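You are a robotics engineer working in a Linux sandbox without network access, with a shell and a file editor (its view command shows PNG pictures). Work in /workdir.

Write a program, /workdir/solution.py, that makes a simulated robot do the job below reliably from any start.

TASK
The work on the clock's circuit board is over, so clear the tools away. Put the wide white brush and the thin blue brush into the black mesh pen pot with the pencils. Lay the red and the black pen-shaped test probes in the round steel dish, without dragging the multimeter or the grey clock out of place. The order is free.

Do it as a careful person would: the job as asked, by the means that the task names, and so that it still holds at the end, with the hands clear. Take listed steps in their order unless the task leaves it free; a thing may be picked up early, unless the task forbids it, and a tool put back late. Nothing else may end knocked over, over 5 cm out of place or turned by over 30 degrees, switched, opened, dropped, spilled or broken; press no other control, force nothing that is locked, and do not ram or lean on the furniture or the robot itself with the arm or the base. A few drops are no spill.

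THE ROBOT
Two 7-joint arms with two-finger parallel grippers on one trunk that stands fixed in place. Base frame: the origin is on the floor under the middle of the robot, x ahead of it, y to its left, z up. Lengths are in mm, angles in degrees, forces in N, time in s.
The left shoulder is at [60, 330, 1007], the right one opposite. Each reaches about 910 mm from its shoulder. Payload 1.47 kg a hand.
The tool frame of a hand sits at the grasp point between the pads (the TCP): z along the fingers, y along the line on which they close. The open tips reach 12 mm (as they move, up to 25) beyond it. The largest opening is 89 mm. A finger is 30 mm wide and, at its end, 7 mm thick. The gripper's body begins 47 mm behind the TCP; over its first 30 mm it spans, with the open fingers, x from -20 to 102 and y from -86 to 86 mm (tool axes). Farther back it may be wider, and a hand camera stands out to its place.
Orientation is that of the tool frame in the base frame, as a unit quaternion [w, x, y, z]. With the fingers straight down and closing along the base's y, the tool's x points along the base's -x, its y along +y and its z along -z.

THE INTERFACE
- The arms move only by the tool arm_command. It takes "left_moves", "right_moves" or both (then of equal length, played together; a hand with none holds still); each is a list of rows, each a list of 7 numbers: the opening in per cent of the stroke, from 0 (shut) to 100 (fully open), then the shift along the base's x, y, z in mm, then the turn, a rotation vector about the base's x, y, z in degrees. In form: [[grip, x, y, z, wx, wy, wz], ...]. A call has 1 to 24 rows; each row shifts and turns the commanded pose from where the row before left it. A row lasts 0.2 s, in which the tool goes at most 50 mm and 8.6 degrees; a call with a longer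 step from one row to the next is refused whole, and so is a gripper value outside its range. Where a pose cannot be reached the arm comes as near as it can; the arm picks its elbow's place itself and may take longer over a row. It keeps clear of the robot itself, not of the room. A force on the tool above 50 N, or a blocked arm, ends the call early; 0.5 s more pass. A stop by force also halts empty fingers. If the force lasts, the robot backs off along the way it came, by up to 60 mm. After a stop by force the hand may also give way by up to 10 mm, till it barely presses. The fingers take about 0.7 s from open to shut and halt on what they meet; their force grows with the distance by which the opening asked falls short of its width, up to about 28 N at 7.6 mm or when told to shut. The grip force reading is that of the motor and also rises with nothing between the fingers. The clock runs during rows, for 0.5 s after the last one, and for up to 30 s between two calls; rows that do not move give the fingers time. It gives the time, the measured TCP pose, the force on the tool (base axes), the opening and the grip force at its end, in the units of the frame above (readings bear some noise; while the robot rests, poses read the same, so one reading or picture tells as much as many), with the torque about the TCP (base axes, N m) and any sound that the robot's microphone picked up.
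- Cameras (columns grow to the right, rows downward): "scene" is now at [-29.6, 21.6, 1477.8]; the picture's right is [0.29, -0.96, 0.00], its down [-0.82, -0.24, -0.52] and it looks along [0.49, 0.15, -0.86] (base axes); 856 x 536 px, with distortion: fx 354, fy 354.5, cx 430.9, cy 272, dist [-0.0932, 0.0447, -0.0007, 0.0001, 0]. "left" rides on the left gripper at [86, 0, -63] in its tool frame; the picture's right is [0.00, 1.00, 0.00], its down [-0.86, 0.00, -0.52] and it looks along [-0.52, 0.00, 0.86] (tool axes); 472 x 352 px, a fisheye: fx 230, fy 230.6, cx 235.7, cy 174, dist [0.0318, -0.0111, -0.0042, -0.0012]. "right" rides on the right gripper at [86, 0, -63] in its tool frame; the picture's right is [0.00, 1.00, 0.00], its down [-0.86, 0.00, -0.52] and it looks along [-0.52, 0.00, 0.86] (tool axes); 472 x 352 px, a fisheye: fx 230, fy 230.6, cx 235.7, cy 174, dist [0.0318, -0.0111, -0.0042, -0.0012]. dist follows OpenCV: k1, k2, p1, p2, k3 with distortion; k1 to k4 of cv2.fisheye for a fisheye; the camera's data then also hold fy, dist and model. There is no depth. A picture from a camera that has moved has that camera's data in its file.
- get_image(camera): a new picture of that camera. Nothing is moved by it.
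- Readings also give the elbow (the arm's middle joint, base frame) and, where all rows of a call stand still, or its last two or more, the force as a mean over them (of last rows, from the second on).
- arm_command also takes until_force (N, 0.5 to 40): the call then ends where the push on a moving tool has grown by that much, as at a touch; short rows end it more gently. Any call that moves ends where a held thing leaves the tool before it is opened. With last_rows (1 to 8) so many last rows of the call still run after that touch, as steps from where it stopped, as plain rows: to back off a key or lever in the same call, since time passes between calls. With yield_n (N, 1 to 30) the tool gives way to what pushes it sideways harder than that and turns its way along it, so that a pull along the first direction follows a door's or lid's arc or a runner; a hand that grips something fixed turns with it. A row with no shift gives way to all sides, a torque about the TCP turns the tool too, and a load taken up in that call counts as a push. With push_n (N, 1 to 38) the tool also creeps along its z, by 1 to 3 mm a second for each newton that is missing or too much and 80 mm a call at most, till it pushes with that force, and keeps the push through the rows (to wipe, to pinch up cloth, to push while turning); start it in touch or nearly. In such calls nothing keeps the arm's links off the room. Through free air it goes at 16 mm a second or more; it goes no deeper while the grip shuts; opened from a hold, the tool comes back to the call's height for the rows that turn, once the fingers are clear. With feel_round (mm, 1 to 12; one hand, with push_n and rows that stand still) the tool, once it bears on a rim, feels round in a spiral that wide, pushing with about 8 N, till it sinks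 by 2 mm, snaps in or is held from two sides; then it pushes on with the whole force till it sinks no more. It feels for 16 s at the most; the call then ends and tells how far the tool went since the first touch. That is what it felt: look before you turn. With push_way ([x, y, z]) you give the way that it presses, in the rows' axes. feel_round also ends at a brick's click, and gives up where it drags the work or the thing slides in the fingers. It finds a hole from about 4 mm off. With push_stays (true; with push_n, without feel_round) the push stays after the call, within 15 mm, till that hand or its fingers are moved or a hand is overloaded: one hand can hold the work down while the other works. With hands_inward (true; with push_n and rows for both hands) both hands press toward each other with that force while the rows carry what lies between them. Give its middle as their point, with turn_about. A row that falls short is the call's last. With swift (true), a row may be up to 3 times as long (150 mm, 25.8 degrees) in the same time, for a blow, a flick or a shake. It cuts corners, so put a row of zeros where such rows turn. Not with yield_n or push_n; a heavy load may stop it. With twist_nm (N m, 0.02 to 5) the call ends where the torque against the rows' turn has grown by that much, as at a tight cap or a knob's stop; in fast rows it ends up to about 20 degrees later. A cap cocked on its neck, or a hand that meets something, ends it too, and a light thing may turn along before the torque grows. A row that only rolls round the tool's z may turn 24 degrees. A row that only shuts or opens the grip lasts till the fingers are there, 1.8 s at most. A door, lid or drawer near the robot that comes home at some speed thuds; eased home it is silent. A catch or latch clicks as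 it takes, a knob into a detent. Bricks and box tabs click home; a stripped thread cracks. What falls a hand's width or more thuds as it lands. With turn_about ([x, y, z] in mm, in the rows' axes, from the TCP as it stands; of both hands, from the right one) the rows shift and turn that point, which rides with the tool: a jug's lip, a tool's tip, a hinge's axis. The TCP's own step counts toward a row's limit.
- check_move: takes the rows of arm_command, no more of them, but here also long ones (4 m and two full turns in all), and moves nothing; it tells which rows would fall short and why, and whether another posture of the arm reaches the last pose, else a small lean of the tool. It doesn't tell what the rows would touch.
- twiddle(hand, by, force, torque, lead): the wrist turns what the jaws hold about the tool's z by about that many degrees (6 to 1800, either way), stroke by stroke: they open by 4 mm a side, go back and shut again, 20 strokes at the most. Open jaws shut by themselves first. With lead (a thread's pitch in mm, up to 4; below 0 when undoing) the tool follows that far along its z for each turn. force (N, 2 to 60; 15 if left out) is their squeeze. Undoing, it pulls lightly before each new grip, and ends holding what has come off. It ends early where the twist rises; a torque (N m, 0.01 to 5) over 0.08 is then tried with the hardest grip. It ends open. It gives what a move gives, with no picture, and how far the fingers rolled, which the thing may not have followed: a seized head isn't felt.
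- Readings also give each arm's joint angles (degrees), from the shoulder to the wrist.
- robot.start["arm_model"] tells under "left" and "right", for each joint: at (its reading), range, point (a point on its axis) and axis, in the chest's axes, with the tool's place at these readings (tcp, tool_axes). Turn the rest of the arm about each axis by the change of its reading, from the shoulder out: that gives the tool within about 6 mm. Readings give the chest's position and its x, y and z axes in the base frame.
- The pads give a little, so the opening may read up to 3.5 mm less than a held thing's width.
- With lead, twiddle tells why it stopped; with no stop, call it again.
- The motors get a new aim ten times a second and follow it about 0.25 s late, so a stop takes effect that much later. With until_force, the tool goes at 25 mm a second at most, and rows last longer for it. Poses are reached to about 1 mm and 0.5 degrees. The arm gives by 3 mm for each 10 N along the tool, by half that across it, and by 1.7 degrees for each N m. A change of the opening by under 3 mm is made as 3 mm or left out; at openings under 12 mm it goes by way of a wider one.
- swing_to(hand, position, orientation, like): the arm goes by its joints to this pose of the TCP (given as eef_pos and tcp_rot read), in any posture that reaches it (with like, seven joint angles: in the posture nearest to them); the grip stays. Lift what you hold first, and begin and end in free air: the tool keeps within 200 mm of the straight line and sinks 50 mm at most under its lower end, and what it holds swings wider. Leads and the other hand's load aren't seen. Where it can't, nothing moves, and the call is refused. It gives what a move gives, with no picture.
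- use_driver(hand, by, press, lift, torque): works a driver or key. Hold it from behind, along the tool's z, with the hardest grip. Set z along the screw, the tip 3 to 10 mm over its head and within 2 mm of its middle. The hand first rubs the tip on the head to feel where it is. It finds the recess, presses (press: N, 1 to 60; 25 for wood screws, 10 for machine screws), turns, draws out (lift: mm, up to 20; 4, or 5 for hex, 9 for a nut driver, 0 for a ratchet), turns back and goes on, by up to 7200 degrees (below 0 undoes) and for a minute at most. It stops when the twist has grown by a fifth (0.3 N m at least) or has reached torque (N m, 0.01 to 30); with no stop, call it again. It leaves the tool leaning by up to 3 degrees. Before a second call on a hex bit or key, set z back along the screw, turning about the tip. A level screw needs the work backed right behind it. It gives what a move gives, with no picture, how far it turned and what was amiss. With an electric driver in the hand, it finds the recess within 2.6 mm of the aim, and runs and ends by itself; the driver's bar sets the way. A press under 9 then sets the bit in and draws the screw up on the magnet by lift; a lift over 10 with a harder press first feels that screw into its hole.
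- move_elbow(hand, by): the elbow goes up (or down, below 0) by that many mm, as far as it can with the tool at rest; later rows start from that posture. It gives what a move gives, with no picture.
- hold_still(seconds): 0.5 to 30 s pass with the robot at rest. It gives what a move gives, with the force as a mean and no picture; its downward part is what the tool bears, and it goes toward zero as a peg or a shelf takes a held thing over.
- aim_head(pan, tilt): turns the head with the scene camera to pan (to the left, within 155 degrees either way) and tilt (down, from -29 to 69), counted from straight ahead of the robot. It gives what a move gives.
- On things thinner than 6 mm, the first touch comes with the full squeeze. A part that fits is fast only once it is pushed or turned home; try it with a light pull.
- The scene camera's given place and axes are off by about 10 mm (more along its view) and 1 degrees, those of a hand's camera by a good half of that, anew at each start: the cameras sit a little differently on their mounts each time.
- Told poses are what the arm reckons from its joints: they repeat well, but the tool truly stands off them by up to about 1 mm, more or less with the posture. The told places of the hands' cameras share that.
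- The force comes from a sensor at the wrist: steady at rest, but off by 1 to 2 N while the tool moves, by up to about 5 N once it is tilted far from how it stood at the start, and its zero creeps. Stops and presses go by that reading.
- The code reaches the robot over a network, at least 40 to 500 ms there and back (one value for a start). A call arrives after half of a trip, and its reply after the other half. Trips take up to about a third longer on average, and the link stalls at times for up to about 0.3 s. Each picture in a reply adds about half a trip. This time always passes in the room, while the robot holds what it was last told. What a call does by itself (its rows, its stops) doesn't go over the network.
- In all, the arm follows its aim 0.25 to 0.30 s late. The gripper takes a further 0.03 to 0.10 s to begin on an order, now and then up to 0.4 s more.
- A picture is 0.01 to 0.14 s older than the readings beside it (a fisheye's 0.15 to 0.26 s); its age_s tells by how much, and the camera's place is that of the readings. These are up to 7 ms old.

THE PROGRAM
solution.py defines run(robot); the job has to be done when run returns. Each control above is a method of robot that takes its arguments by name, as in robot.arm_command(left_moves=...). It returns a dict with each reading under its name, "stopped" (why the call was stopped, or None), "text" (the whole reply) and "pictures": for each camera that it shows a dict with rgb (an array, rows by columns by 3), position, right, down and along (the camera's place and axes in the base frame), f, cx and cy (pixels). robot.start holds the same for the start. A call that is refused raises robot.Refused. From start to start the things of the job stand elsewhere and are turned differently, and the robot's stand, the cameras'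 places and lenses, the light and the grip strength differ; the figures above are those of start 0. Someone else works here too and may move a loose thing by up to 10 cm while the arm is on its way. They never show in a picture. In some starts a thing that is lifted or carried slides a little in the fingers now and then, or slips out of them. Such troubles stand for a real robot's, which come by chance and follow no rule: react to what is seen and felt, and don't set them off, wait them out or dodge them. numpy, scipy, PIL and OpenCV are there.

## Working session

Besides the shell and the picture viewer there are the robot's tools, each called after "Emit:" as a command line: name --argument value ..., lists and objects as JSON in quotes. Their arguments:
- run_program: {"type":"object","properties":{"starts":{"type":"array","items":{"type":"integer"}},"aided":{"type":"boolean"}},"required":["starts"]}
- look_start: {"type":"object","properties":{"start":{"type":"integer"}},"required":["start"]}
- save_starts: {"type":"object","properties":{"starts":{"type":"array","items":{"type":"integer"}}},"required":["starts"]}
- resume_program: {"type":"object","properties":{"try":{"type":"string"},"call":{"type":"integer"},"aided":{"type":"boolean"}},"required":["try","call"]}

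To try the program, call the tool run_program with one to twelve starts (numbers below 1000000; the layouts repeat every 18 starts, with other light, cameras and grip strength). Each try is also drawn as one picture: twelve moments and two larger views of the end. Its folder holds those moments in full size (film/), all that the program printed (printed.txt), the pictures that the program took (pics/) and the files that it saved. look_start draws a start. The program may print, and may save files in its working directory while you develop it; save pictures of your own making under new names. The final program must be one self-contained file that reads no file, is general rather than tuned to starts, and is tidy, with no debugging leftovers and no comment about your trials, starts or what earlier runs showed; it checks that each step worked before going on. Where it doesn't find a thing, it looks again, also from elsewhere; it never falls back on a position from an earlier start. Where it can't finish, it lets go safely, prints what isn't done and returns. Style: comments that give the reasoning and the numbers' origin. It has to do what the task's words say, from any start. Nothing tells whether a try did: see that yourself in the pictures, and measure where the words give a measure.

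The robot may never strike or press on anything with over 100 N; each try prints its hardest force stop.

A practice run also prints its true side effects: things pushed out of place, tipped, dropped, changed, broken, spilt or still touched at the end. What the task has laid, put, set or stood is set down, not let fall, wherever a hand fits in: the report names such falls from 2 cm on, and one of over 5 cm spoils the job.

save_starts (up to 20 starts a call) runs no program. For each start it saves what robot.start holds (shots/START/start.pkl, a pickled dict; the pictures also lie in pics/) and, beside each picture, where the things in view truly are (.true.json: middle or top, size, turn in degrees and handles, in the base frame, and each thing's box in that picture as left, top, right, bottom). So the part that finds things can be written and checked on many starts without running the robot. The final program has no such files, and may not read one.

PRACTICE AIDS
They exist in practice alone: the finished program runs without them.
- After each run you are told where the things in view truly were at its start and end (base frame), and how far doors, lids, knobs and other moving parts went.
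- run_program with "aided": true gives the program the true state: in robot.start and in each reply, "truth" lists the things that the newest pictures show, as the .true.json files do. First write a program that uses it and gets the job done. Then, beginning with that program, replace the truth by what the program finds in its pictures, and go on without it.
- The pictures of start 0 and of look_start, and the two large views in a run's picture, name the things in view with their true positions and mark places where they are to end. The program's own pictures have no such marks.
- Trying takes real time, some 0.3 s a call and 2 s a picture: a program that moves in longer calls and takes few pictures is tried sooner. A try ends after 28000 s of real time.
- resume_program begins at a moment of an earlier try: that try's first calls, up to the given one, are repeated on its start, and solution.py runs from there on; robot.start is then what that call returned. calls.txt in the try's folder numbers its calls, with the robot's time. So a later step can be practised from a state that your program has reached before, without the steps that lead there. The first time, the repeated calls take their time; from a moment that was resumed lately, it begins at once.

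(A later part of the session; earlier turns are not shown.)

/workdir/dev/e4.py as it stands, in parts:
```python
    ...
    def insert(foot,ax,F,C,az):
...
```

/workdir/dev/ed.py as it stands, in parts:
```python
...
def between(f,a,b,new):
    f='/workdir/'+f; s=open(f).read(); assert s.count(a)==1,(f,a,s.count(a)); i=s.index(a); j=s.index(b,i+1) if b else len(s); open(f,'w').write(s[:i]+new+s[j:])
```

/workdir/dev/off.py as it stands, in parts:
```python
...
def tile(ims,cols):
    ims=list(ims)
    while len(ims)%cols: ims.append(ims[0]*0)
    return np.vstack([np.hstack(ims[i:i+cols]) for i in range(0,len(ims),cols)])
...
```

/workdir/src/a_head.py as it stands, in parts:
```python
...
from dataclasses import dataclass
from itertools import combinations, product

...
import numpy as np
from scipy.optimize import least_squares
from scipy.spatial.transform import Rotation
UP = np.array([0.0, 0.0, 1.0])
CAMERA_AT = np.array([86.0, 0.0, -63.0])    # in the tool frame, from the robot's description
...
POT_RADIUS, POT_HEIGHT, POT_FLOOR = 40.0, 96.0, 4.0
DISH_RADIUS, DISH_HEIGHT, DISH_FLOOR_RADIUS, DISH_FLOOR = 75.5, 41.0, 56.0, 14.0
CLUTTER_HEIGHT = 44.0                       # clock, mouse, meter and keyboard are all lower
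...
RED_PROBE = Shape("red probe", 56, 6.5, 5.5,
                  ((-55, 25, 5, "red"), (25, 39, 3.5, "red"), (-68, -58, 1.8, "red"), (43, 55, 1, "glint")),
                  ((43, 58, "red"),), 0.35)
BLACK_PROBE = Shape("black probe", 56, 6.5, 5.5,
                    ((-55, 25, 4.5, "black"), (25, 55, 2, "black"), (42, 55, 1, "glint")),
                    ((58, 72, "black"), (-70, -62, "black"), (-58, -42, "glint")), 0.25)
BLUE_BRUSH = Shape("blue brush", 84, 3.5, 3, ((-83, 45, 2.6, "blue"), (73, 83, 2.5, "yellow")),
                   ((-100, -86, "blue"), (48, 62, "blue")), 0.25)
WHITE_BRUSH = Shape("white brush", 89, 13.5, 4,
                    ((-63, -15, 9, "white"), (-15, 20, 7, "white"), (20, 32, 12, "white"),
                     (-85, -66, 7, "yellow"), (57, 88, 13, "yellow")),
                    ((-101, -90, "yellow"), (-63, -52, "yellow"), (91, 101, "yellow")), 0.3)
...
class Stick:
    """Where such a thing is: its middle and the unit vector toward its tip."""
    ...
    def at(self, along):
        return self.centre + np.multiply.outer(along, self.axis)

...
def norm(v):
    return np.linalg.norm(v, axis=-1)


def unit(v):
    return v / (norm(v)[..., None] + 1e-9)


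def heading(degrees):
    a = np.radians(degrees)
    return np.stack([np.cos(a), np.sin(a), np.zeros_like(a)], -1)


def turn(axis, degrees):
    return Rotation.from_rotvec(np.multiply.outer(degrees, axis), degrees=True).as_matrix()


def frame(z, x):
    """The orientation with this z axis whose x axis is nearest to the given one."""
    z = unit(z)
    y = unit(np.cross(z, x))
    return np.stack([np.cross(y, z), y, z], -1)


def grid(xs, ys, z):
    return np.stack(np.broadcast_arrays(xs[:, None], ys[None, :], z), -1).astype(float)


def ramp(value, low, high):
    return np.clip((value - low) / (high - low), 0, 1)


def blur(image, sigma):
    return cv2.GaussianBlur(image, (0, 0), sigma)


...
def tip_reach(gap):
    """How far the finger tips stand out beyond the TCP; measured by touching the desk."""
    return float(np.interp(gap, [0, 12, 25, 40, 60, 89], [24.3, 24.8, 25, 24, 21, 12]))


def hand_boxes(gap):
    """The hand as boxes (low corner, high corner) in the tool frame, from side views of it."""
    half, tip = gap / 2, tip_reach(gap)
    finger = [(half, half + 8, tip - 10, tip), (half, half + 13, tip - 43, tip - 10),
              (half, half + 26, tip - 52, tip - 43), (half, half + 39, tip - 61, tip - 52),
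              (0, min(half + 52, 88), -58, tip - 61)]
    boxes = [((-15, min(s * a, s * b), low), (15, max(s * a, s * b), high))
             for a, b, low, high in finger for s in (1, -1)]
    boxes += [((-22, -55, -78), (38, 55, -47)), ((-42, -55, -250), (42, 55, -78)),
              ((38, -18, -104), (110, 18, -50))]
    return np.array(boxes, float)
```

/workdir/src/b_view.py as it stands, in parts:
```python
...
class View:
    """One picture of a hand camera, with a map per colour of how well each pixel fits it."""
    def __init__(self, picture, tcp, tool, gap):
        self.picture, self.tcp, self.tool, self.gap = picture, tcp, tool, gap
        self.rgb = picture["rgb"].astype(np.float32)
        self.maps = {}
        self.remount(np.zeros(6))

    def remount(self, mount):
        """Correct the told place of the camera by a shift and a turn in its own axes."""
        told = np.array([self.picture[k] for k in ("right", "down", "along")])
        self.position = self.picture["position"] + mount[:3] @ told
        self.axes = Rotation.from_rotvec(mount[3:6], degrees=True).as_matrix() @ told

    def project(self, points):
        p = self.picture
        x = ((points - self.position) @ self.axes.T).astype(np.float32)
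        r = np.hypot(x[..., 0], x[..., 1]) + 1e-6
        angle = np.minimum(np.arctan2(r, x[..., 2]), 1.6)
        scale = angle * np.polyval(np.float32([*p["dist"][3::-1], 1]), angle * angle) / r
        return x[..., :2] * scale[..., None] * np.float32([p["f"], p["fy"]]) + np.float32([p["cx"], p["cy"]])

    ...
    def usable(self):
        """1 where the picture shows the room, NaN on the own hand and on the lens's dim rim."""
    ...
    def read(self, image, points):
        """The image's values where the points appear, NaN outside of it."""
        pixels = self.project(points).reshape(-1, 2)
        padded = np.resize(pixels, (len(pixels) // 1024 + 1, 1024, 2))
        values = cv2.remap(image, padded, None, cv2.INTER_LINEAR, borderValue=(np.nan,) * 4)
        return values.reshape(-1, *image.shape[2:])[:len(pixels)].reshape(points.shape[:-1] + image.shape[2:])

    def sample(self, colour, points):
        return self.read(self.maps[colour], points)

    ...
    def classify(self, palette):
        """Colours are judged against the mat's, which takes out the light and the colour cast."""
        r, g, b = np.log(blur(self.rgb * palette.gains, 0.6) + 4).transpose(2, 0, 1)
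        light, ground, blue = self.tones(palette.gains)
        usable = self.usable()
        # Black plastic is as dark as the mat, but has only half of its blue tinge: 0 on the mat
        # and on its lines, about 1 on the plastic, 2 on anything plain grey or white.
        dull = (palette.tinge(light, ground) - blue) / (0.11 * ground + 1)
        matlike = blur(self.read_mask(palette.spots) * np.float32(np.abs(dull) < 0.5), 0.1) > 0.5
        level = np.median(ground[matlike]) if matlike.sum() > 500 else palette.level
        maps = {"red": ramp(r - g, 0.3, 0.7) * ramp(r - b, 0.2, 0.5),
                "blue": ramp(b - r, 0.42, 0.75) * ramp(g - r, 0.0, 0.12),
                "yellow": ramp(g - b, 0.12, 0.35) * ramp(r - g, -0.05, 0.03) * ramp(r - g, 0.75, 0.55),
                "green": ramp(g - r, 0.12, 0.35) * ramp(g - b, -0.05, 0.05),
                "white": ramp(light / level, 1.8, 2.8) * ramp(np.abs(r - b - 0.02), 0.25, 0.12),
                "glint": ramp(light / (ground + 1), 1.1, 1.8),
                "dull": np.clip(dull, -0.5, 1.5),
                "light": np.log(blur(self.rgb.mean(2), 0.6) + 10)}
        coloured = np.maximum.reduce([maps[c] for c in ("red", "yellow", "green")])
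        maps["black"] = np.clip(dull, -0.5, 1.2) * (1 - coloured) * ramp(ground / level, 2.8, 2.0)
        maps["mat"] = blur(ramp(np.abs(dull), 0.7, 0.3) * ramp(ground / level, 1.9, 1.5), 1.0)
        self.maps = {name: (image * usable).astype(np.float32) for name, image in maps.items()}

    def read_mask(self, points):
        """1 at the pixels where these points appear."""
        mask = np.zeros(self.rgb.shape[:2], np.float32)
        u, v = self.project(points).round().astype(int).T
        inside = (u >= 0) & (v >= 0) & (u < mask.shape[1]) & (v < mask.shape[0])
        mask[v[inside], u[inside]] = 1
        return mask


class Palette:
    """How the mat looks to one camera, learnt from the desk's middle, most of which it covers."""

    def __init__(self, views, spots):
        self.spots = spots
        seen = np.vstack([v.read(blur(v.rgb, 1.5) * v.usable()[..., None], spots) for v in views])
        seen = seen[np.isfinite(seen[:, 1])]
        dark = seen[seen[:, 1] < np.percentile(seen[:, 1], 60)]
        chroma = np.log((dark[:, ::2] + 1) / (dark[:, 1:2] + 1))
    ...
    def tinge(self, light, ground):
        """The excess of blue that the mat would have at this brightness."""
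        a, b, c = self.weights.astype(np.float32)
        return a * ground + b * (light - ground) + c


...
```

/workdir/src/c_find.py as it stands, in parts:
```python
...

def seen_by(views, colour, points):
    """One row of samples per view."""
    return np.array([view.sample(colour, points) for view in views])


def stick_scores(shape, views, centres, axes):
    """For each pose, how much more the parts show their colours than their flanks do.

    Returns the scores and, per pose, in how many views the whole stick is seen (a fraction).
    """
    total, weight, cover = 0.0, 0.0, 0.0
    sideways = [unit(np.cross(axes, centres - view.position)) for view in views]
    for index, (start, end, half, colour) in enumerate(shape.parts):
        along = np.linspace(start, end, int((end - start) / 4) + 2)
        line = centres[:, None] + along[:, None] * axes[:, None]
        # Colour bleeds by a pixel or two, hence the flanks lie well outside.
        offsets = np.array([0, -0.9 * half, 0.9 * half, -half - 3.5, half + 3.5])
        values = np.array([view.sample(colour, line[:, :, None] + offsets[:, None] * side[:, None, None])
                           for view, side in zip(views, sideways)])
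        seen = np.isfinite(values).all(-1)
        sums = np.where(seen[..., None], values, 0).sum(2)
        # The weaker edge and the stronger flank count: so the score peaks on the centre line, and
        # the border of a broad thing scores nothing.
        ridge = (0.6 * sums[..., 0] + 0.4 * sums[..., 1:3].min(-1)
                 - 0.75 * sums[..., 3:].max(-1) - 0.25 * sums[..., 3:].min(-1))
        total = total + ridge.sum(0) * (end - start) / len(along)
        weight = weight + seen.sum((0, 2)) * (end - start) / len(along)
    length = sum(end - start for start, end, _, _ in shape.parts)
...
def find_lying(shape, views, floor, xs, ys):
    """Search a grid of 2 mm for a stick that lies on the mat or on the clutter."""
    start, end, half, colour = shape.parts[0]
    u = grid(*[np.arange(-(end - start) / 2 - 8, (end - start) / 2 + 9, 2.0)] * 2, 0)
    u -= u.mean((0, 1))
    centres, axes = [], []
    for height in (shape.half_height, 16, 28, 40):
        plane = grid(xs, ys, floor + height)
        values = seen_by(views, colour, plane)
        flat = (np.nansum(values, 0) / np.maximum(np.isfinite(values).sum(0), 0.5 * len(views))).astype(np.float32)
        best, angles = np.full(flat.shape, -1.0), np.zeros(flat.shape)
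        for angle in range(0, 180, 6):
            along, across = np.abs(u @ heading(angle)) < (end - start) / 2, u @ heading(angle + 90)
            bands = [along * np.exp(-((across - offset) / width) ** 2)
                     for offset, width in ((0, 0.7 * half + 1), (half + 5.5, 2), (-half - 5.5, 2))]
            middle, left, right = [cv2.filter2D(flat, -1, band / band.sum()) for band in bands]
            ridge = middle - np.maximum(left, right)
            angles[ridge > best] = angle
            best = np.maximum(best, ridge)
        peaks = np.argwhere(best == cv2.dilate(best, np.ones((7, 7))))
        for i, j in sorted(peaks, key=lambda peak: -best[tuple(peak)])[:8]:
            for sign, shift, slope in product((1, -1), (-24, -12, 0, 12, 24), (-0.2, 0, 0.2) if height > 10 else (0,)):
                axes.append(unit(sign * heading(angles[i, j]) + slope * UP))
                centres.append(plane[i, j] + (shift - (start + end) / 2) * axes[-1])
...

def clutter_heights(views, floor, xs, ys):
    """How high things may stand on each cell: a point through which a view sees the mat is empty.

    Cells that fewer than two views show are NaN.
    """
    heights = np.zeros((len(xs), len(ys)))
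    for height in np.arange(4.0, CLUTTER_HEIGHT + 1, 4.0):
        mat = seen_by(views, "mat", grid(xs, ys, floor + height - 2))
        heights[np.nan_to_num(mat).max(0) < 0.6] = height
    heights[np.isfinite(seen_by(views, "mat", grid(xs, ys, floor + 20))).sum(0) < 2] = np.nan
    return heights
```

View /workdir/v/a.png

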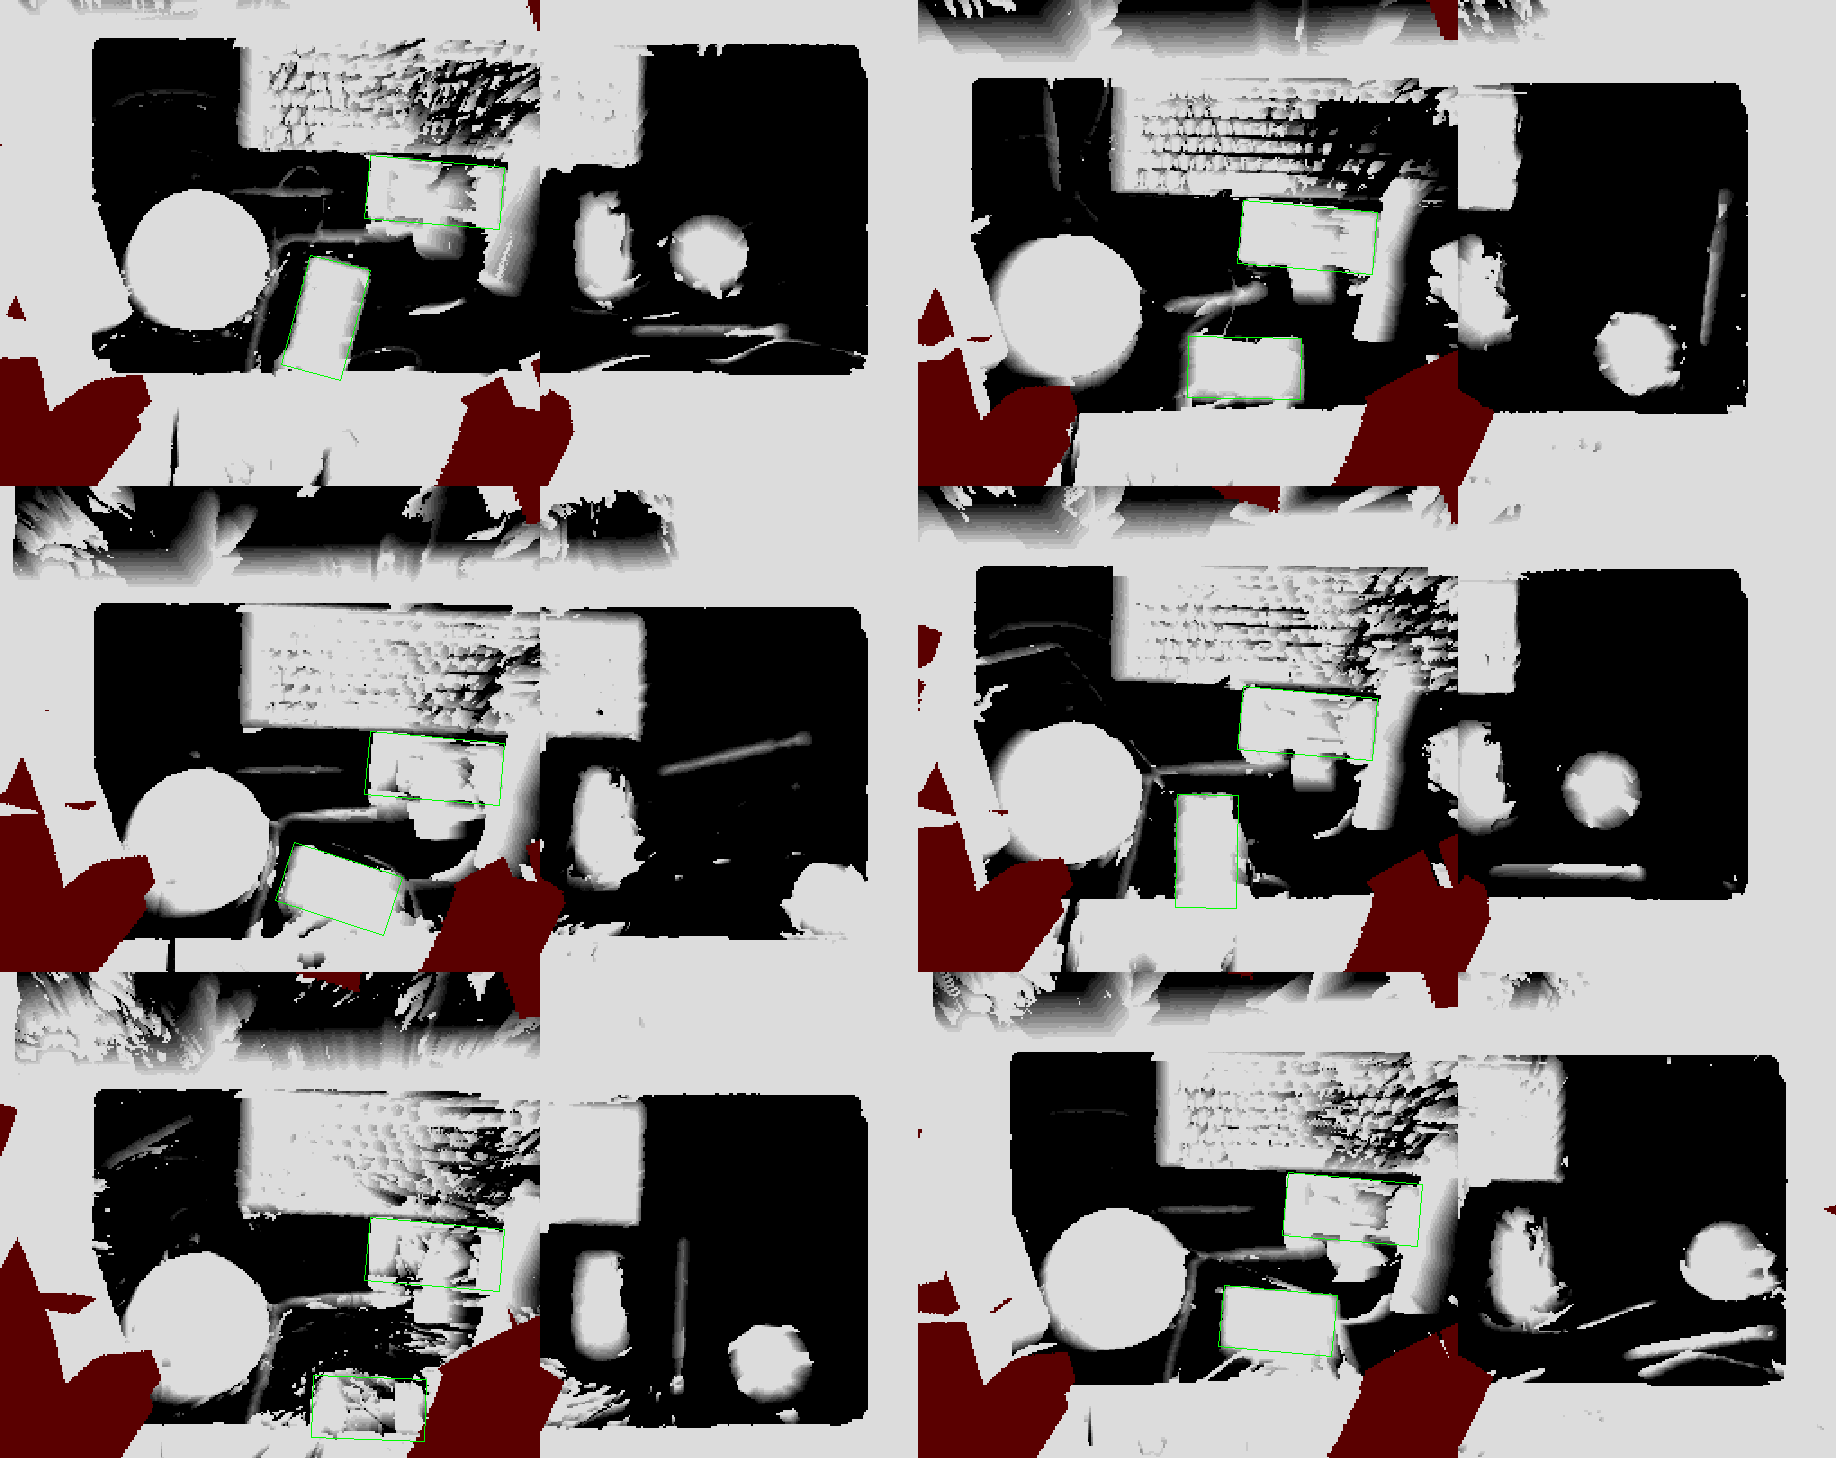

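```bash
cd /workdir && python - <<'E'
import sys; sys.path.insert(0,'dev'); from ed import *
sub('src/c_find.py','''        values = np.array([view.sample(colour, line[:, :, None] + offsets[:, None] * side[:, None, None])
                           for view, side in zip(views, sideways)])
''','''        points = [line[:, :, None] + offsets[:, None] * side[:, None, None] for side in sideways]
        values = np.array([np.concatenate([view.sample(colour, p[:, :, :3]),
                                           view.sample(NOT_BESIDE.get(colour, colour), p[:, :, 3:])], -1)
                           for view, p in zip(views, points)])
''')
sub('src/c_find.py','''def seen_by(views''','''NOT_BESIDE = {"black": "not mat"}     # black only tells where plain mat lies on both sides


def seen_by(views''')
sub('src/c_find.py','''        values = seen_by(views, colour, plane)
        flat = (np.nansum(values, 0) / np.maximum(np.isfinite(values).sum(0), 0.5 * len(views))).astype(np.float32)
''','''        flat, beside = [(np.nansum(v, 0) / np.maximum(np.isfinite(v).sum(0), 0.5 * len(views))).astype(np.float32)
                        for v in (seen_by(views, c, plane) for c in (colour, NOT_BESIDE.get(colour, colour)))]
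''')
sub('src/c_find.py','''[cv2.filter2D(flat, -1, band / band.sum()) for band in bands]''','''[cv2.filter2D(image, -1, band / band.sum())
                                   for image, band in zip((flat, beside, beside), bands)]''')
sub('src/c_find.py','''    total, weight, cover = 0.0, 0.0, 0.0
''','''    total = weight = 0.0
''')
sub('src/c_find.py','''    for index, (start, end, half, colour) in enumerate(shape.parts):''','''    for start, end, half, colour in shape.parts:''')
between('src/c_find.py','def clutter_heights',None,'''def clutter_heights(views, floor, xs, ys, without=None):
    """How high things may stand on each cell: a point through which a view sees the mat is empty.

    Cells that fewer than two views show are NaN. One stick may be left out of the clutter.
    """
    images = [view.maps["mat"].copy() for view in views]
    for view, image in zip(views, images if without else []):
        ends = view.project(without.line()[[0, -1]]).round().astype(int).tolist()
        width = (2 * without.shape.half_width + 3) * view.picture["f"] / norm(without.centre - view.position)
        cv2.line(image, *ends, 1.0, int(width) + 4)
    heights = np.zeros((len(xs), len(ys)))
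    for height in np.arange(4.0, CLUTTER_HEIGHT + 1, 4.0):
        plane = grid(xs, ys, floor + height - 2)
        heights[np.max([np.nan_to_num(view.read(image, plane)) for view, image in zip(views, images)], 0) < 0.6] = height
    heights[np.isfinite(seen_by(views, "mat", grid(xs, ys, floor + 20))).sum(0) < 2] = np.nan
    return heights


''')
between('src/b_view.py','        matlike = ','        maps = {','''        spots = self.read(np.dstack([ground, dull]) * usable[..., None], palette.spots)
        matlike = np.abs(spots[:, 1]) < 0.5
        level = np.median(spots[matlike, 0]) if matlike.sum() > 300 else palette.level
''')
between('src/b_view.py','                "dull": np.clip','class Palette','''                "dull": np.clip(dull, -0.5, 1.5),
                "not mat": np.clip(dull, -0.5, 1.2),
                "light": np.log(blur(self.rgb.mean(2), 0.6) + 10)}
        coloured = np.maximum.reduce([maps[c] for c in ("red", "yellow", "green")])
        maps["black"] = maps["not mat"] * (1 - coloured) * ramp(ground / level, 2.8, 2.0)
        maps["mat"] = blur(ramp(np.abs(dull), 0.7, 0.3) * ramp(ground / level, 1.9, 1.5), 1.0)
        self.maps = {name: (image * usable).astype(np.float32) for name, image in maps.items()}

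    def mark_dish(self, dish):
        """On steel the black probe is told by being darker than what is round it, not by its tinge."""
        rim = self.project(dish + (DISH_RADIUS + 2) * heading(np.arange(0, 360, 10.0)) + UP * DISH_HEIGHT)
        inside = cv2.fillPoly(np.zeros(self.rgb.shape[:2], np.uint8), [rim.astype(np.int32)], 1) > 0
        light = np.log(blur(self.rgb.max(2), 0.8) + 10)
        size = 2 * int(11 * self.picture["f"] / norm(dish - self.position)) + 3
        around = cv2.morphologyEx(light, cv2.MORPH_CLOSE, cv2.getStructuringElement(cv2.MORPH_ELLIPSE, (size, size)))
        dark = ramp(around - light, 0.1, 0.5) + 0 * self.maps["mat"]
        self.maps["black"][inside] = self.maps["not mat"][inside] = dark[inside]


''')
sub('src/a_head.py','from scipy.optimize','from scipy.ndimage import distance_transform_edt, map_coordinates\nfrom scipy.optimize')
sub('src/a_head.py','from itertools import','from functools import lru_cache\nfrom itertools import')
sub('src/a_head.py','''    return np.array(boxes, float)
''','''    return np.array(boxes, float)


@lru_cache(maxsize=None)
def hand_points(gap):
    """Points all over the hand's surface, closer together on the fingers."""
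    points = []
    for low, high in hand_boxes(gap):
        counts = np.ceil((high - low) / (5 if high[2] > -40 else 12)).astype(int) + 1
        box = np.array(list(product(*map(np.linspace, low, high, counts))))
        points.append(box[((box == low) | (box == high)).any(1)])
    return np.vstack(points)
''')
E
cat > src/d_arm.py <<'E'
# ---------------------------------------------------------------------------------- the arms

class Setback(Exception):
    """A step did not work as planned; the job goes on with a fresh look."""


class Chain:
    """The kinematics of one arm, for many postures at a time."""

    def __init__(self, start, side):
        model, chest = start["arm_model"][side], np.array(start["chest position"])
        self.at, self.limits = np.array(model["at"]), np.array(model["range"])
        self.points, self.tcp = np.array(model["point"]) + chest, np.array(model["tcp"]) + chest
        self.axes = unit(np.array(model["axis"], float))
        self.tool = Rotation.from_matrix(np.array(model["tool_axes"]).T).as_matrix()

    def forward(self, joints):
        """The TCP, the tool's orientation, and a point on each joint's axis with that axis."""
        rotation, shift = np.tile(np.eye(3), (len(joints), 1, 1)), np.zeros((len(joints), 3))
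        points, axes = [], []
        for point, axis, angle in zip(self.points, self.axes, (joints - self.at).T):
            points.append(rotation @ point + shift)
            axes.append(rotation @ axis)
            rotation = rotation @ turn(axis, angle)
            shift = points[-1] - rotation @ point
        return rotation @ self.tcp + shift, rotation @ self.tool, np.stack(points, 1), np.stack(axes, 1)

    def inverse(self, positions, tools, joints=None, roll=0.0):
        """Postures for these poses, and which of them are sound.

        They start from the given joints, or else elbow up with the forearm rolled as given. The
        third joint stays as it starts, which keeps the elbow high above the desk.
        """
        if joints is None:
            wrist = positions - 247 * tools[:, :, 2] - self.points[0]
            joints = np.tile([0.0, 10, 0, 100, roll, 70, 0], (len(positions), 1))
            joints[:, 0] = np.degrees(np.arctan2(wrist[:, 1], wrist[:, 0])) * np.sign(self.axes[0, 2])
            twist = self.forward(joints)[1].transpose(0, 2, 1) @ tools
            joints[:, 6] = np.degrees(np.arctan2(twist[:, 1, 0] - twist[:, 0, 1], twist[:, 0, 0] + twist[:, 1, 1]))
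            joints[:, 6] *= np.sign(self.axes[6] @ self.tool[:, 2])
        joints, free = np.array(np.broadcast_to(joints, (len(positions), 7)), float), [0, 1, 3, 4, 5, 6]
        for _ in range(18):
            position, tool, points, axes = self.forward(joints)
            error = np.c_[(positions - position) / 300, Rotation.from_matrix(tools @ tool.transpose(0, 2, 1)).as_rotvec()]
            slope = np.concatenate([np.cross(axes, position[:, None] - points) / 300, axes], 2)[:, free]
            step = np.degrees(np.linalg.solve(slope @ slope.transpose(0, 2, 1) + 1e-3 * np.eye(6),
                                              slope @ error[..., None])[..., 0])
            joints[:, free] += step * np.minimum(1, 25 / (np.abs(step).max(1, keepdims=True) + 1e-9))
        joints = (joints + 180) % 360 - 180
        # The elbow is straight at 23 degrees and the wrist at 0; both are singular there.
        sound = (np.abs(error).max(1) < 3e-3) & (self.margin(joints) > 6) & (joints[:, 3] > 36) & (joints[:, 5] > 15)
        return joints, sound

    def margin(self, joints):
        return np.minimum(joints - self.limits[:, 0], self.limits[:, 1] - joints).min(-1)

    def links(self, joints):
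        """Points along the arm from the elbow to the hand; the links are within 55 mm of them."""
        position, tool, points, _ = self.forward(joints)
        corners = np.stack([points[:, 3], points[:, 5], points[:, 6], position - 110 * tool[:, :, 2]], 1)
        share_of = np.linspace(0, 1, 7)[:, None, None, None]
        return np.concatenate(corners[:, :-1] + share_of * (corners[:, 1:] - corners[:, :-1]), 1)


class Arm:
    """One arm with its gripper and its camera."""

    def __init__(self, robot, side):
        self.robot, self.side, self.chain = robot, side, Chain(robot.start, side)
        self.grip = 100.0
        self.held = None            # the stick in the fingers, in the tool frame
        self.mount, self.palette = np.zeros(6), None
        self.note(robot.start)

    def note(self, reply):
        w, x, y, z = reply[f"{self.side}_tcp_rot"]
        self.position = np.array(reply[f"{self.side}_eef_pos"], float)
        self.tool = Rotation.from_quat([x, y, z, w]).as_matrix()
        self.joints = np.array(reply[f"{self.side}_joint angles"], float)
        self.gap = reply[f"{self.side}_finger_gap"]
        self.stopped = reply.get("stopped")

    def rows(self, poses, step, angle):
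        rows, position, tool = [], self.position, self.tool
        for next_position, next_tool in poses:
            shift = next_position - position
            rotation = Rotation.from_matrix(next_tool @ tool.T).as_rotvec(degrees=True)
            count = int(max(1, np.ceil(norm(shift) / step), np.ceil(norm(rotation) / angle)))
            rows += [[self.grip, *(shift / count).tolist(), *(rotation / count).tolist()]] * count
            position, tool = next_position, next_tool
        return rows

    def command(self, rows, **options):
        for i in range(0, len(rows), 24):
            self.note(self.robot.arm_command(**{f"{self.side}_moves": rows[i:i + 24]}, **options))
            if self.held and (self.gap < 2.5 or "left the tool" in (self.stopped or "")):
                name, self.held = self.held.shape.name, None
                raise Setback(f"the {name} slipped out of the fingers")
            if self.stopped:
                break

    def follow(self, poses, step=25, angle=5):
        """Go through these poses in free air."""
        self.command(self.rows(poses, step, angle))
        position, tool = poses[-1]
        if norm(self.position - position) > 8 or Rotation.from_matrix(self.tool @ tool.T).magnitude() > 0.07:
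            raise Setback(f"the {self.side} arm fell short of its pose")

    def shift(self, offset, step=25):
        self.follow([(self.position + offset, self.tool)], step)

    def feel(self, position, force, step):
        """Go straight toward the position till the tool touches something; tells whether it did."""
        self.command(self.rows([(position, self.tool)], step, 5), until_force=force)
        return bool(self.stopped)

    def can_follow(self, poses):
        """Ask the robot, which picks the elbow's place itself, whether it gets through the poses."""
        stride = int(np.ceil(len(poses) / 20))
        rows = self.rows(poses[::-stride][::-1], np.inf, np.inf)
        return not self.robot.check_move(**{f"{self.side}_moves": rows}).get(f"{self.side} hand would fall short")

    def swing(self, joints):
        """Go to a posture by the joints; tells whether the robot took the order."""
        position, tool = [value[0] for value in self.chain.forward(joints[None])[:2]]
        x, y, z, w = Rotation.from_matrix(tool).as_quat().tolist()
        try:
            self.note(self.robot.swing_to(hand=self.side, position=position.tolist(),
                                          orientation=[w, x, y, z], like=joints.tolist()))
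        except self.robot.Refused:
            return False
        if norm(self.position - position) > 10:
            raise Setback(f"the {self.side} arm was stopped on its way")
        return True

    def jaws(self, gap):
        self.grip = float(np.clip(gap / 0.889, 0, 100))     # the stroke is 88.9 mm
        if gap > 0:
            self.held = None
        self.command([[self.grip, 0, 0, 0, 0, 0, 0]] * 2)

    def look(self):
        # A picture is up to a quarter of a second older than its pose, so the arm has to be at rest.
        self.note(self.robot.hold_still(seconds=0.5))
        view = View(self.robot.get_image(camera=self.side)["pictures"][self.side], self.position, self.tool, self.gap)
        view.remount(self.mount)
        if self.palette:
            view.classify(self.palette)
        return view

    def held_stick(self):
        """What the fingers hold, in the base frame."""
        return Stick(self.held.shape, self.position + self.tool @ self.held.centre, self.tool @ self.held.axis)

    def hold(self, stick):
        self.held = in_tool(stick, self.position, self.tool)


def in_tool(stick, position, tool):
    return Stick(stick.shape, (stick.centre - position) @ tool, stick.axis @ tool)


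E
cat > src/e_desk.py <<'E'
# ---------------------------------------------------------------------------------- the desk

def outline_distance(points, centre, outline):
    """The distance from a body of revolution whose wall runs through these (radius, height) pairs."""
    flat = np.stack([norm(points[..., :2] - centre[:2]), points[..., 2] - centre[2]], -1)
    distance = np.inf
    for a, b in zip(np.array(outline[:-1]), np.array(outline[1:])):
        along = np.clip((flat - a) @ (b - a) / ((b - a) @ (b - a)), 0, 1)
        distance = np.minimum(distance, norm(flat - a - along[..., None] * (b - a)))
    return distance


class Desk:
    """What is known of the desk: the mat, the clutter on it, the two containers and the sticks."""

    xs, ys = np.arange(360.0, 940, 2), np.arange(-380.0, 700, 2)    # all that the arms reach of it

    def __init__(self, floor):
        self.floor = floor
        self.heights = np.full((len(self.xs), len(self.ys)), CLUTTER_HEIGHT)
        self.front, self.right, self.left = self.xs[0], self.ys[0], self.ys[-1]
        self.pot = self.dish = self.field = None
        self.sticks = {}

    def window(self, spot, reach, step=2):
        """The grid's coordinates within reach of a spot."""
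        return [values[np.abs(values - middle) <= reach][::step // 2] for values, middle in zip((self.xs, self.ys), spot)]

    def map_clutter(self, views, xs, ys, without=None):
        heights = clutter_heights(views, self.floor, xs, ys, without)
        cells = np.ix_(np.isin(self.xs, xs), np.isin(self.ys, ys))
        self.heights[cells] = np.where(np.isnan(heights), self.heights[cells], heights)
        self.field = None

    def find_edges(self):
        bare = cv2.morphologyEx(np.uint8(self.heights == 0), cv2.MORPH_OPEN, np.ones((15, 15)))
        i, j = np.nonzero(bare)
        if len(i) < 10000:
            raise Setback("the mat was not found")
        self.front, self.right, self.left = self.xs[i.min()], self.ys[j.min()], self.ys[j.max()]

    def clutter_distance(self, points):
        """The distance from the mapped clutter, negative inside it. Leads are too low to count."""
        if self.field is None:
            heights, cells = self.heights * (self.heights > 12), grid(self.xs, self.ys, 0)
            heights[self.xs < self.front] = 0
            for centre, radius in ((self.pot, POT_RADIUS), (self.dish, DISH_RADIUS)):
                if centre is not None:
                    heights[norm(cells[..., :2] - centre[:2]) < radius + 4] = 0
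            solid = heights[..., None] > np.arange(0, CLUTTER_HEIGHT + 40, 4)
            self.field = (distance_transform_edt(~solid, (2, 2, 4)) - distance_transform_edt(solid, (2, 2, 4))).astype("f4")
        index = (points - [self.xs[0], self.ys[0], self.floor + 2]) / [2, 2, 4]
        return map_coordinates(self.field, np.moveaxis(index, -1, 0), order=1, mode="nearest") - 1

    def things_distance(self, points, ignore=None):
        """The distance from the containers' walls and from all sticks but the one being handled."""
        distance = np.full(points.shape[:-1], 99.0)
        if self.pot is not None:
            wall = outline_distance(points, self.pot, [(POT_RADIUS - 1, 0), (POT_RADIUS - 1, POT_HEIGHT)])
            distance = np.minimum(distance, wall - 2)
        if self.dish is not None:
            wall = outline_distance(points, self.dish, [(DISH_FLOOR_RADIUS, DISH_FLOOR), (DISH_RADIUS - 1, DISH_HEIGHT)])
            distance = np.minimum(distance, wall - 1)
        for shape, stick in self.sticks.items():
            if shape is not ignore:
                distance = np.minimum(distance, stick.distance(points) - shape.half_width)
        return distance

    def room_distance(self, points):
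        """Only the mat is mapped; what stands round it is kept clear of as blocks along its edges."""
        far = 1e4
        blocks = [((self.front + 110, -far, -far), (far, self.right - 35, self.floor + 150)),     # jug
                  ((self.front + 230, -far, -far), (far, self.right - 170, far)),                 # computer
                  ((self.front + 460, -far, -far), (far, far, far)),                              # screen, lamp
                  ((-far, self.left + 85, -far), (far, far, far)),                                # wall
                  ((-far, self.left - 110, -far), (self.front - 20, far, self.floor + 160))]      # bed
        return np.min([norm(points - np.clip(points, low, high)) for low, high in blocks], 0)

    def ground(self, points):
        """The height of the mat, or of the dish's floor, under the points."""
        if self.dish is None:
            return np.full(points.shape[:-1], self.floor)
        return self.floor + DISH_FLOOR * (norm(points[..., :2] - self.dish[:2]) < DISH_RADIUS)

    def cell(self, points):
        """The clutter's height at the points."""
        index = (points[..., :2] - [self.xs[0], self.ys[0]]) / 2
        return map_coordinates(self.heights, np.moveaxis(index, -1, 0), order=0, mode="nearest")


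E
cat > src/f_plan.py <<'E'
# ---------------------------------------------------------------------------------- planning

@dataclass(frozen=True)
class Handling:
    """How a tool is gripped and where it belongs."""
    side: str           # the arm on its container's side
    home: str
    span: tuple         # where along it the fingers may go for putting it away: from, best, to
    width: float        # what the fingers then read


# A brush is held by its ferrule, so that the fingers end above the pot's rim when its handle
# stands on the floor. A probe is held on the even part of its body, behind the collar.
HANDLING = {BLACK_PROBE: Handling("left", "dish", (-38, -8, 6), 8.5),
            RED_PROBE: Handling("left", "dish", (-38, -8, 6), 8.5),
            BLUE_BRUSH: Handling("right", "pot", (38, 54, 62), 6.0),
            WHITE_BRUSH: Handling("right", "pot", (40, 45, 50), 26.0)}
HOVER = 85.0            # the height above a grip from which the hand looks and to which it lifts
SPARE = 13.0            # how much wider than a thing the fingers open round it


@dataclass
class Pose:
    """A planned pose of the tool, reached in a straight line from the posture that lies above it."""
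    position: np.ndarray
    tool: np.ndarray
    above: np.ndarray
    approach: np.ndarray        # from the pose to that posture
    cost: float


def shortfall(clearance, wanted):
    return np.maximum(wanted - clearance, 0) ** 2


class Planner:
    """Chooses postures and ways for one arm."""

    def __init__(self, arm, other, desk):
        self.arm, self.other, self.desk, self.chain = arm, other, desk, arm.chain

    def hand(self, positions, tools, gap):
        return positions[..., None, :] + hand_points(round(gap)) @ tools.swapaxes(-1, -2)

    def body_clearance(self, joints):
        """Of the arm's links from the desk, the room and the other arm, per posture."""
        links = self.chain.links(joints)
        camera = self.other.position + self.other.tool @ CAMERA_AT
        others = np.vstack([self.chain_of_other(), self.other.position, camera])
        position, tool = self.chain.forward(joints)[:2]
        mine = np.concatenate([links, position[:, None], (position + tool @ CAMERA_AT)[:, None]], 1)
        return np.min([(self.desk.room_distance(links) - 55).min(1),
                       (links[..., 2] - 55 - self.desk.floor - CLUTTER_HEIGHT).min(1) + 10,
                       (self.desk.things_distance(links[:, :-7]) - 55).min(1),
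                       norm(mine[:, :, None] - others).min((1, 2)) - 130], 0)

    def chain_of_other(self):
        return self.other.chain.links(self.other.joints[None])[0]

    def free_clearance(self, joints, gap, held=None):
        """Of the arm, the hand and what it holds from everything, per posture."""
        positions, tools = self.chain.forward(joints)[:2]
        points = self.hand(positions, tools, gap)[:, ::3]
        if held:
            points = np.concatenate([points, positions[:, None] + held.line(8) @ tools.swapaxes(1, 2)], 1)
        distance = np.min([self.desk.things_distance(points, held and held.shape), self.desk.room_distance(points),
                           points[..., 2] - self.desk.floor - CLUTTER_HEIGHT], 0)
        return np.minimum(distance.min(1), self.body_clearance(joints))

    def route(self, start, goal, gap, held=None):
        """The lowest way by the joints that is clear, as postures, or None.

        A straight line between the postures is arched by raising the shoulder. Near its ends the
        way need only be as clear as the ends are.
        """
        t = np.linspace(0, 1, max(4, int(np.abs(goal - start).max() / 4) + 2))
        for arch in (0, 4, 9, 16, 25):
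            way = start + t[:, None] * (goal - start)
            way[:, 1] -= arch * np.sin(np.pi * t) ** 0.6
            check = np.unique(np.linspace(0, len(t) - 1, 17).astype(int))
            clearance = self.free_clearance(way[check], gap, held)
            wanted = np.minimum(22, np.minimum(clearance[0] - 3 + 70 * t, clearance[-1] - 3 + 70 * (1 - t)))
            if (clearance >= wanted[check]).all():
                return way
        return None

    def travel(self, joints, start=None):
        start = self.arm.joints if start is None else start
        return np.abs(joints - start) @ [1, 1, 0.5, 0.5, 0.6, 0.6, 0.5]

    def viewpoint(self, target, places):
        """A posture whose camera looks at the target from one of the places, the earlier the better."""
        cases = list(product(range(len(places)), np.arange(0, 360, 20.0)))
        index, bearing = np.array([c[0] for c in cases]), np.array([c[1] for c in cases])
        cameras = np.array(places)[index]
        # The camera looks 31 degrees off the fingers; the target goes 9 degrees nearer to the
        # picture's upper edge, since the fingers fill its lower part.
        sight = unit(target - cameras)
        level = frame(sight, heading(10.0) + 0.3 * UP)
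        tools = level @ turn(UP, bearing) @ turn(np.array([0, 1.0, 0]), 22.0)
        joints, sound = self.chain.inverse(cameras - tools @ CAMERA_AT, tools)
        cost = 60 * index + self.travel(joints) * 0.5 + 250 * (1 + tools[:, 2, 2]) + shortfall(self.chain.margin(joints), 15)
        for i in np.argsort(cost):
            if sound[i] and self.free_clearance(joints[i][None], 89)[0] > 25:
                return joints[i]
        return None

    def reachable(self, positions, tools, approaches, rolls=(0,)):
        """(index, posture above, cost) of the poses for which the whole approach is within reach."""
        found = []
        for roll in rolls:
            low, low_sound = self.chain.inverse(positions, tools, roll=roll)
            high, high_sound = self.chain.inverse(positions + approaches, tools, low)
            cost = 0.1 * (shortfall(np.minimum(self.chain.margin(low), self.chain.margin(high)), 18)
                          + shortfall(np.minimum(low[:, 3], high[:, 3]), 48) + shortfall(high[:, 5], 35))
            sound = low_sound & high_sound & (np.abs(high - low).max(1) < 60) & (low[:, 4] * roll >= 0)
            sound[sound] = np.minimum(self.body_clearance(low[sound]), self.body_clearance(high[sound])) > 0 if sound.any() else []
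            found += [(i, high[i], cost[i]) for i in np.flatnonzero(sound)]
        return found

    def grips(self, stick, span, gap):
        """Ways to take the stick from above, best first."""
        shape, desk = stick.shape, self.desk
        cases = np.array(list(product(np.arange(span[0], span[2] + 1, 4.0 if span[2] - span[0] < 60 else 10.0),
                                      (1, -1), (0, 4, -4, 8, -8, 14, -14, 22, -22), (0, 7, -7, 14, -14))))
        along, side, pitch, roll = cases.T
        across = unit(np.cross(UP, stick.axis))
        downward = turn(stick.axis, roll) @ turn(across, pitch) @ np.cross(across, stick.axis)
        tools = frame(downward, side[:, None] * stick.axis)
        # The stick goes 9 mm deep between the pads, or as deep as the ground lets the tips go.
        positions = stick.at(along) - downward * (tip_reach(gap) - 9)
        tips = positions[:, None] + np.array(list(product((-15, 15), (-gap / 2 - 7, gap / 2 + 7), [25]))) @ tools.swapaxes(1, 2)
        positions[:, 2] += np.maximum(0, desk.ground(stick.at(along)) - tips[..., 2].min(1))
        # The length of stick that lies well within the pads decides how firmly it is held.
        inside = (stick.at(along[:, None] + np.arange(-20, 21)) - positions[:, None]) @ tools
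        bite = ((np.abs(inside[..., 0]) < 15) & (inside[..., 2] < 24.2)).sum(1)
        cost = 0.02 * (along - span[1]) ** 2 + 0.04 * pitch ** 2 + 0.15 * roll ** 2 + 0.15 * shortfall(bite, 24)
        grips, keep = [], np.flatnonzero(bite >= 9)
        for i, above, strain in self.reachable(positions[keep], tools[keep], np.tile(UP * HOVER, (len(keep), 1))):
            grips.append(Pose(positions[keep[i]], tools[keep[i]], above, UP * HOVER, cost[keep[i]] + strain))
        for grip in grips:
            hand = self.hand(grip.position, grip.tool, gap)
            swept = hand + np.arange(0, 4)[:, None, None] * grip.approach / 3
            things = min(desk.things_distance(swept[:, ::2], shape).min(), desk.room_distance(hand[::4]).min())
            tips = hand[hand_points(round(gap))[:, 2] > 20]
            body = hand[hand_points(round(gap))[:, 2] < -40]
            clutter = min(desk.clutter_distance(hand).min(), (body[:, 2] - desk.floor).min() - 8)
            grip.cost += (4 * shortfall(things, 7) + 1000 * (things < 1) + shortfall(max(clutter, -6), 6)
                          + 40 * np.mean(desk.cell(tips) > 0))
        return sorted((grip for grip in grips if grip.cost < 1000), key=lambda grip: grip.cost)

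    def placing(self, held, goals, start, gap, shunned=()):
        """The best pose that brings the held stick to one of the goals, and the way there.

        A goal is (middle, axis, the way the fingers should point, approach, cost).
        """
        desk = self.desk
        centres, axes, pointing, approaches, costs = [np.array(column) for column in zip(*goals)]
        tools = frame(axes, pointing) @ frame(held.axis, UP).T
        positions = centres - tools @ held.centre
        upright = abs(axes[0, 2]) > 0.7
        poses = [Pose(positions[i], tools[i], above, approaches[i], costs[i] + strain + 0.1 * self.travel(above, start))
                 for i, above, strain in self.reachable(positions, tools, approaches, (90, -90) if upright else (0,))]
        best, routes = None, 0
        for pose in sorted(poses, key=lambda pose: pose.cost):
            if (best and pose.cost >= best[0].cost) or routes > 12:
                break
            if any(norm(pose.position - place) < 8 for place in shunned):
                continue
            moves = [0 * UP, pose.approach / 6, pose.approach / 3]
            if upright:     # the open hand leaves a standing brush backward
                moves += [-25 * pose.tool[:, 2], -50 * pose.tool[:, 2]]
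            hand = self.hand(pose.position + np.array(moves), pose.tool, gap)[:, ::2]
            clearance = min(desk.things_distance(hand, held.shape).min(), desk.room_distance(hand[:, ::2]).min(),
                            desk.clutter_distance(hand[0]).min() + 8)
            pose.cost += 0.6 * shortfall(clearance, 16 if upright else 6)
            if (clearance < 2 and upright) or (best and pose.cost >= best[0].cost):
                continue
            routes += 1
            way = self.route(start, pose.above, 25, held)
            if way is not None:
                best = pose, way
        return best

    def in_dish(self, shape):
        """Goals on the dish's floor, side by side, with the lead leaving toward the meter's side."""
        goals, desk = [], self.desk
        for bearing, offset in product(np.arange(0, 360, 10.0), (-24, -14, 0, 14, 24)):
            axis = heading(bearing)
            centre = desk.dish + offset * np.cross(UP, axis) + UP * (DISH_FLOOR + shape.half_height)
            others = [stick.distance(Stick(shape, centre, axis).line()).min() for other, stick in desk.sticks.items()
                      if other is not shape]
            cost = 40 * (1 - axis @ heading(30.0)) + 0.1 * (abs(offset) - 14) ** 2 + 0.5 * shortfall(min(others + [99]), 22)
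            goals.append((centre, axis, -UP, UP * 60, cost))
        return goals

    def in_pot(self, shape):
        """Goals in the pot, handle down, in the room left by what stands there, leaning to the rim."""
        desk, radius = self.desk, shape.parts[0][2]
        stands = []
        for bearing, foot_radius, swing in product(np.arange(0, 360, 15.0), (12, 17, 22), (0, -25, 25)):
            foot = desk.pot + foot_radius * heading(bearing) + UP * POT_FLOOR
            rim = desk.pot + (POT_RADIUS - radius - 8) * heading(bearing + swing) + UP * POT_HEIGHT
            axis = unit(rim - foot)
            line = foot + np.arange(0, 2 * shape.half_length, 4)[:, None] * axis
            others = [stick.distance(line).min() - other.parts[0][2] for other, stick in desk.sticks.items()
                      if other is not shape]
            cost = 0.4 * shortfall(min(others + [99]) - radius, 14) + 0.02 * (foot_radius - 17) ** 2
            stands.append((cost, bearing, foot + shape.half_length * axis, axis))
        chosen = []
        for stand in sorted(stands, key=lambda stand: stand[0]):
            if len(chosen) < 10 and all(norm(stand[2] - other[2]) > 7 for other in chosen):
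                chosen.append(stand)
        # The approach starts with the foot above the pencils, which end 135 mm over the mat.
        return [(centre, axis, heading(bearing), axis * 145 / axis[2], cost)
                for (cost, _, centre, axis), bearing in product(chosen, np.arange(-90, 121, 10.0))]

    def on_mat(self, stick):
        """Goals on bare mat close by, well within reach, where the hand has room all along the stick."""
        desk, shape = self.desk, stick.shape
        spots = grid(*desk.window(stick.centre, 260, 20), desk.floor + shape.half_height).reshape(-1, 3)
        spots = spots[norm(spots[:, :2] - self.chain.points[0, :2]) < 630]
        goals = []
        for bearing in np.arange(0, 360, 30.0):
            axis, across = heading(bearing), heading(bearing + 90)
            outline = (np.linspace(-1, 1, 25)[:, None, None] * (shape.half_length + 8) * axis
                       + np.linspace(-1, 1, 7)[:, None] * (shape.half_width + 20) * across).reshape(-1, 3)
            points = spots[:, None] + outline
            room = desk.things_distance(points, shape).min(1)
            cost = (0.15 * norm(spots - stick.centre) + 15 * (1 - axis @ stick.axis) + 0.05 * shortfall(room, 65)
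                    + 300 * (desk.cell(points) > 0).mean(1))
            bare = (desk.cell(points).max(1) <= 12) & (room > 10) & (points[..., 0].min(1) > desk.front + 10)
            goals += [(spots[i], axis, -UP, UP * 70, cost[i]) for i in np.flatnonzero(bare)]
        return sorted(goals, key=lambda goal: goal[-1])[:150]


E
python dev/t7.py 15 12
```

```text
15 0.79 a -1.1 n -0.9 z-0.5   0 | 0.63 a -1.3 n -0.8 z 0.5   0 | 0.87 a  0.2 n -0.4 z 0.0   1 | 0.64 a  0.2 n -0.8 z 0.6   1 | pot 0.68 [-0.4  0.3] dish 0.54 [-1.2 -2.8] [0.8  0.86] [4. 3.] [14.  1.  1.]
12 0.83 a -1.1 n  0.4 z-0.5   0 | 0.65 a -1.5 n -0.1 z-0.5   0 | 0.85 a  0.1 n -1.0 z 0.0   0 | 0.63 a -0.9 n  1.2 z 3.4   2 | pot 0.58 [0.1 0.1] dish 0.76 [-0.3 -0.6] [0.87 0.64] [4. 3.] [13.  1.  1.]
```

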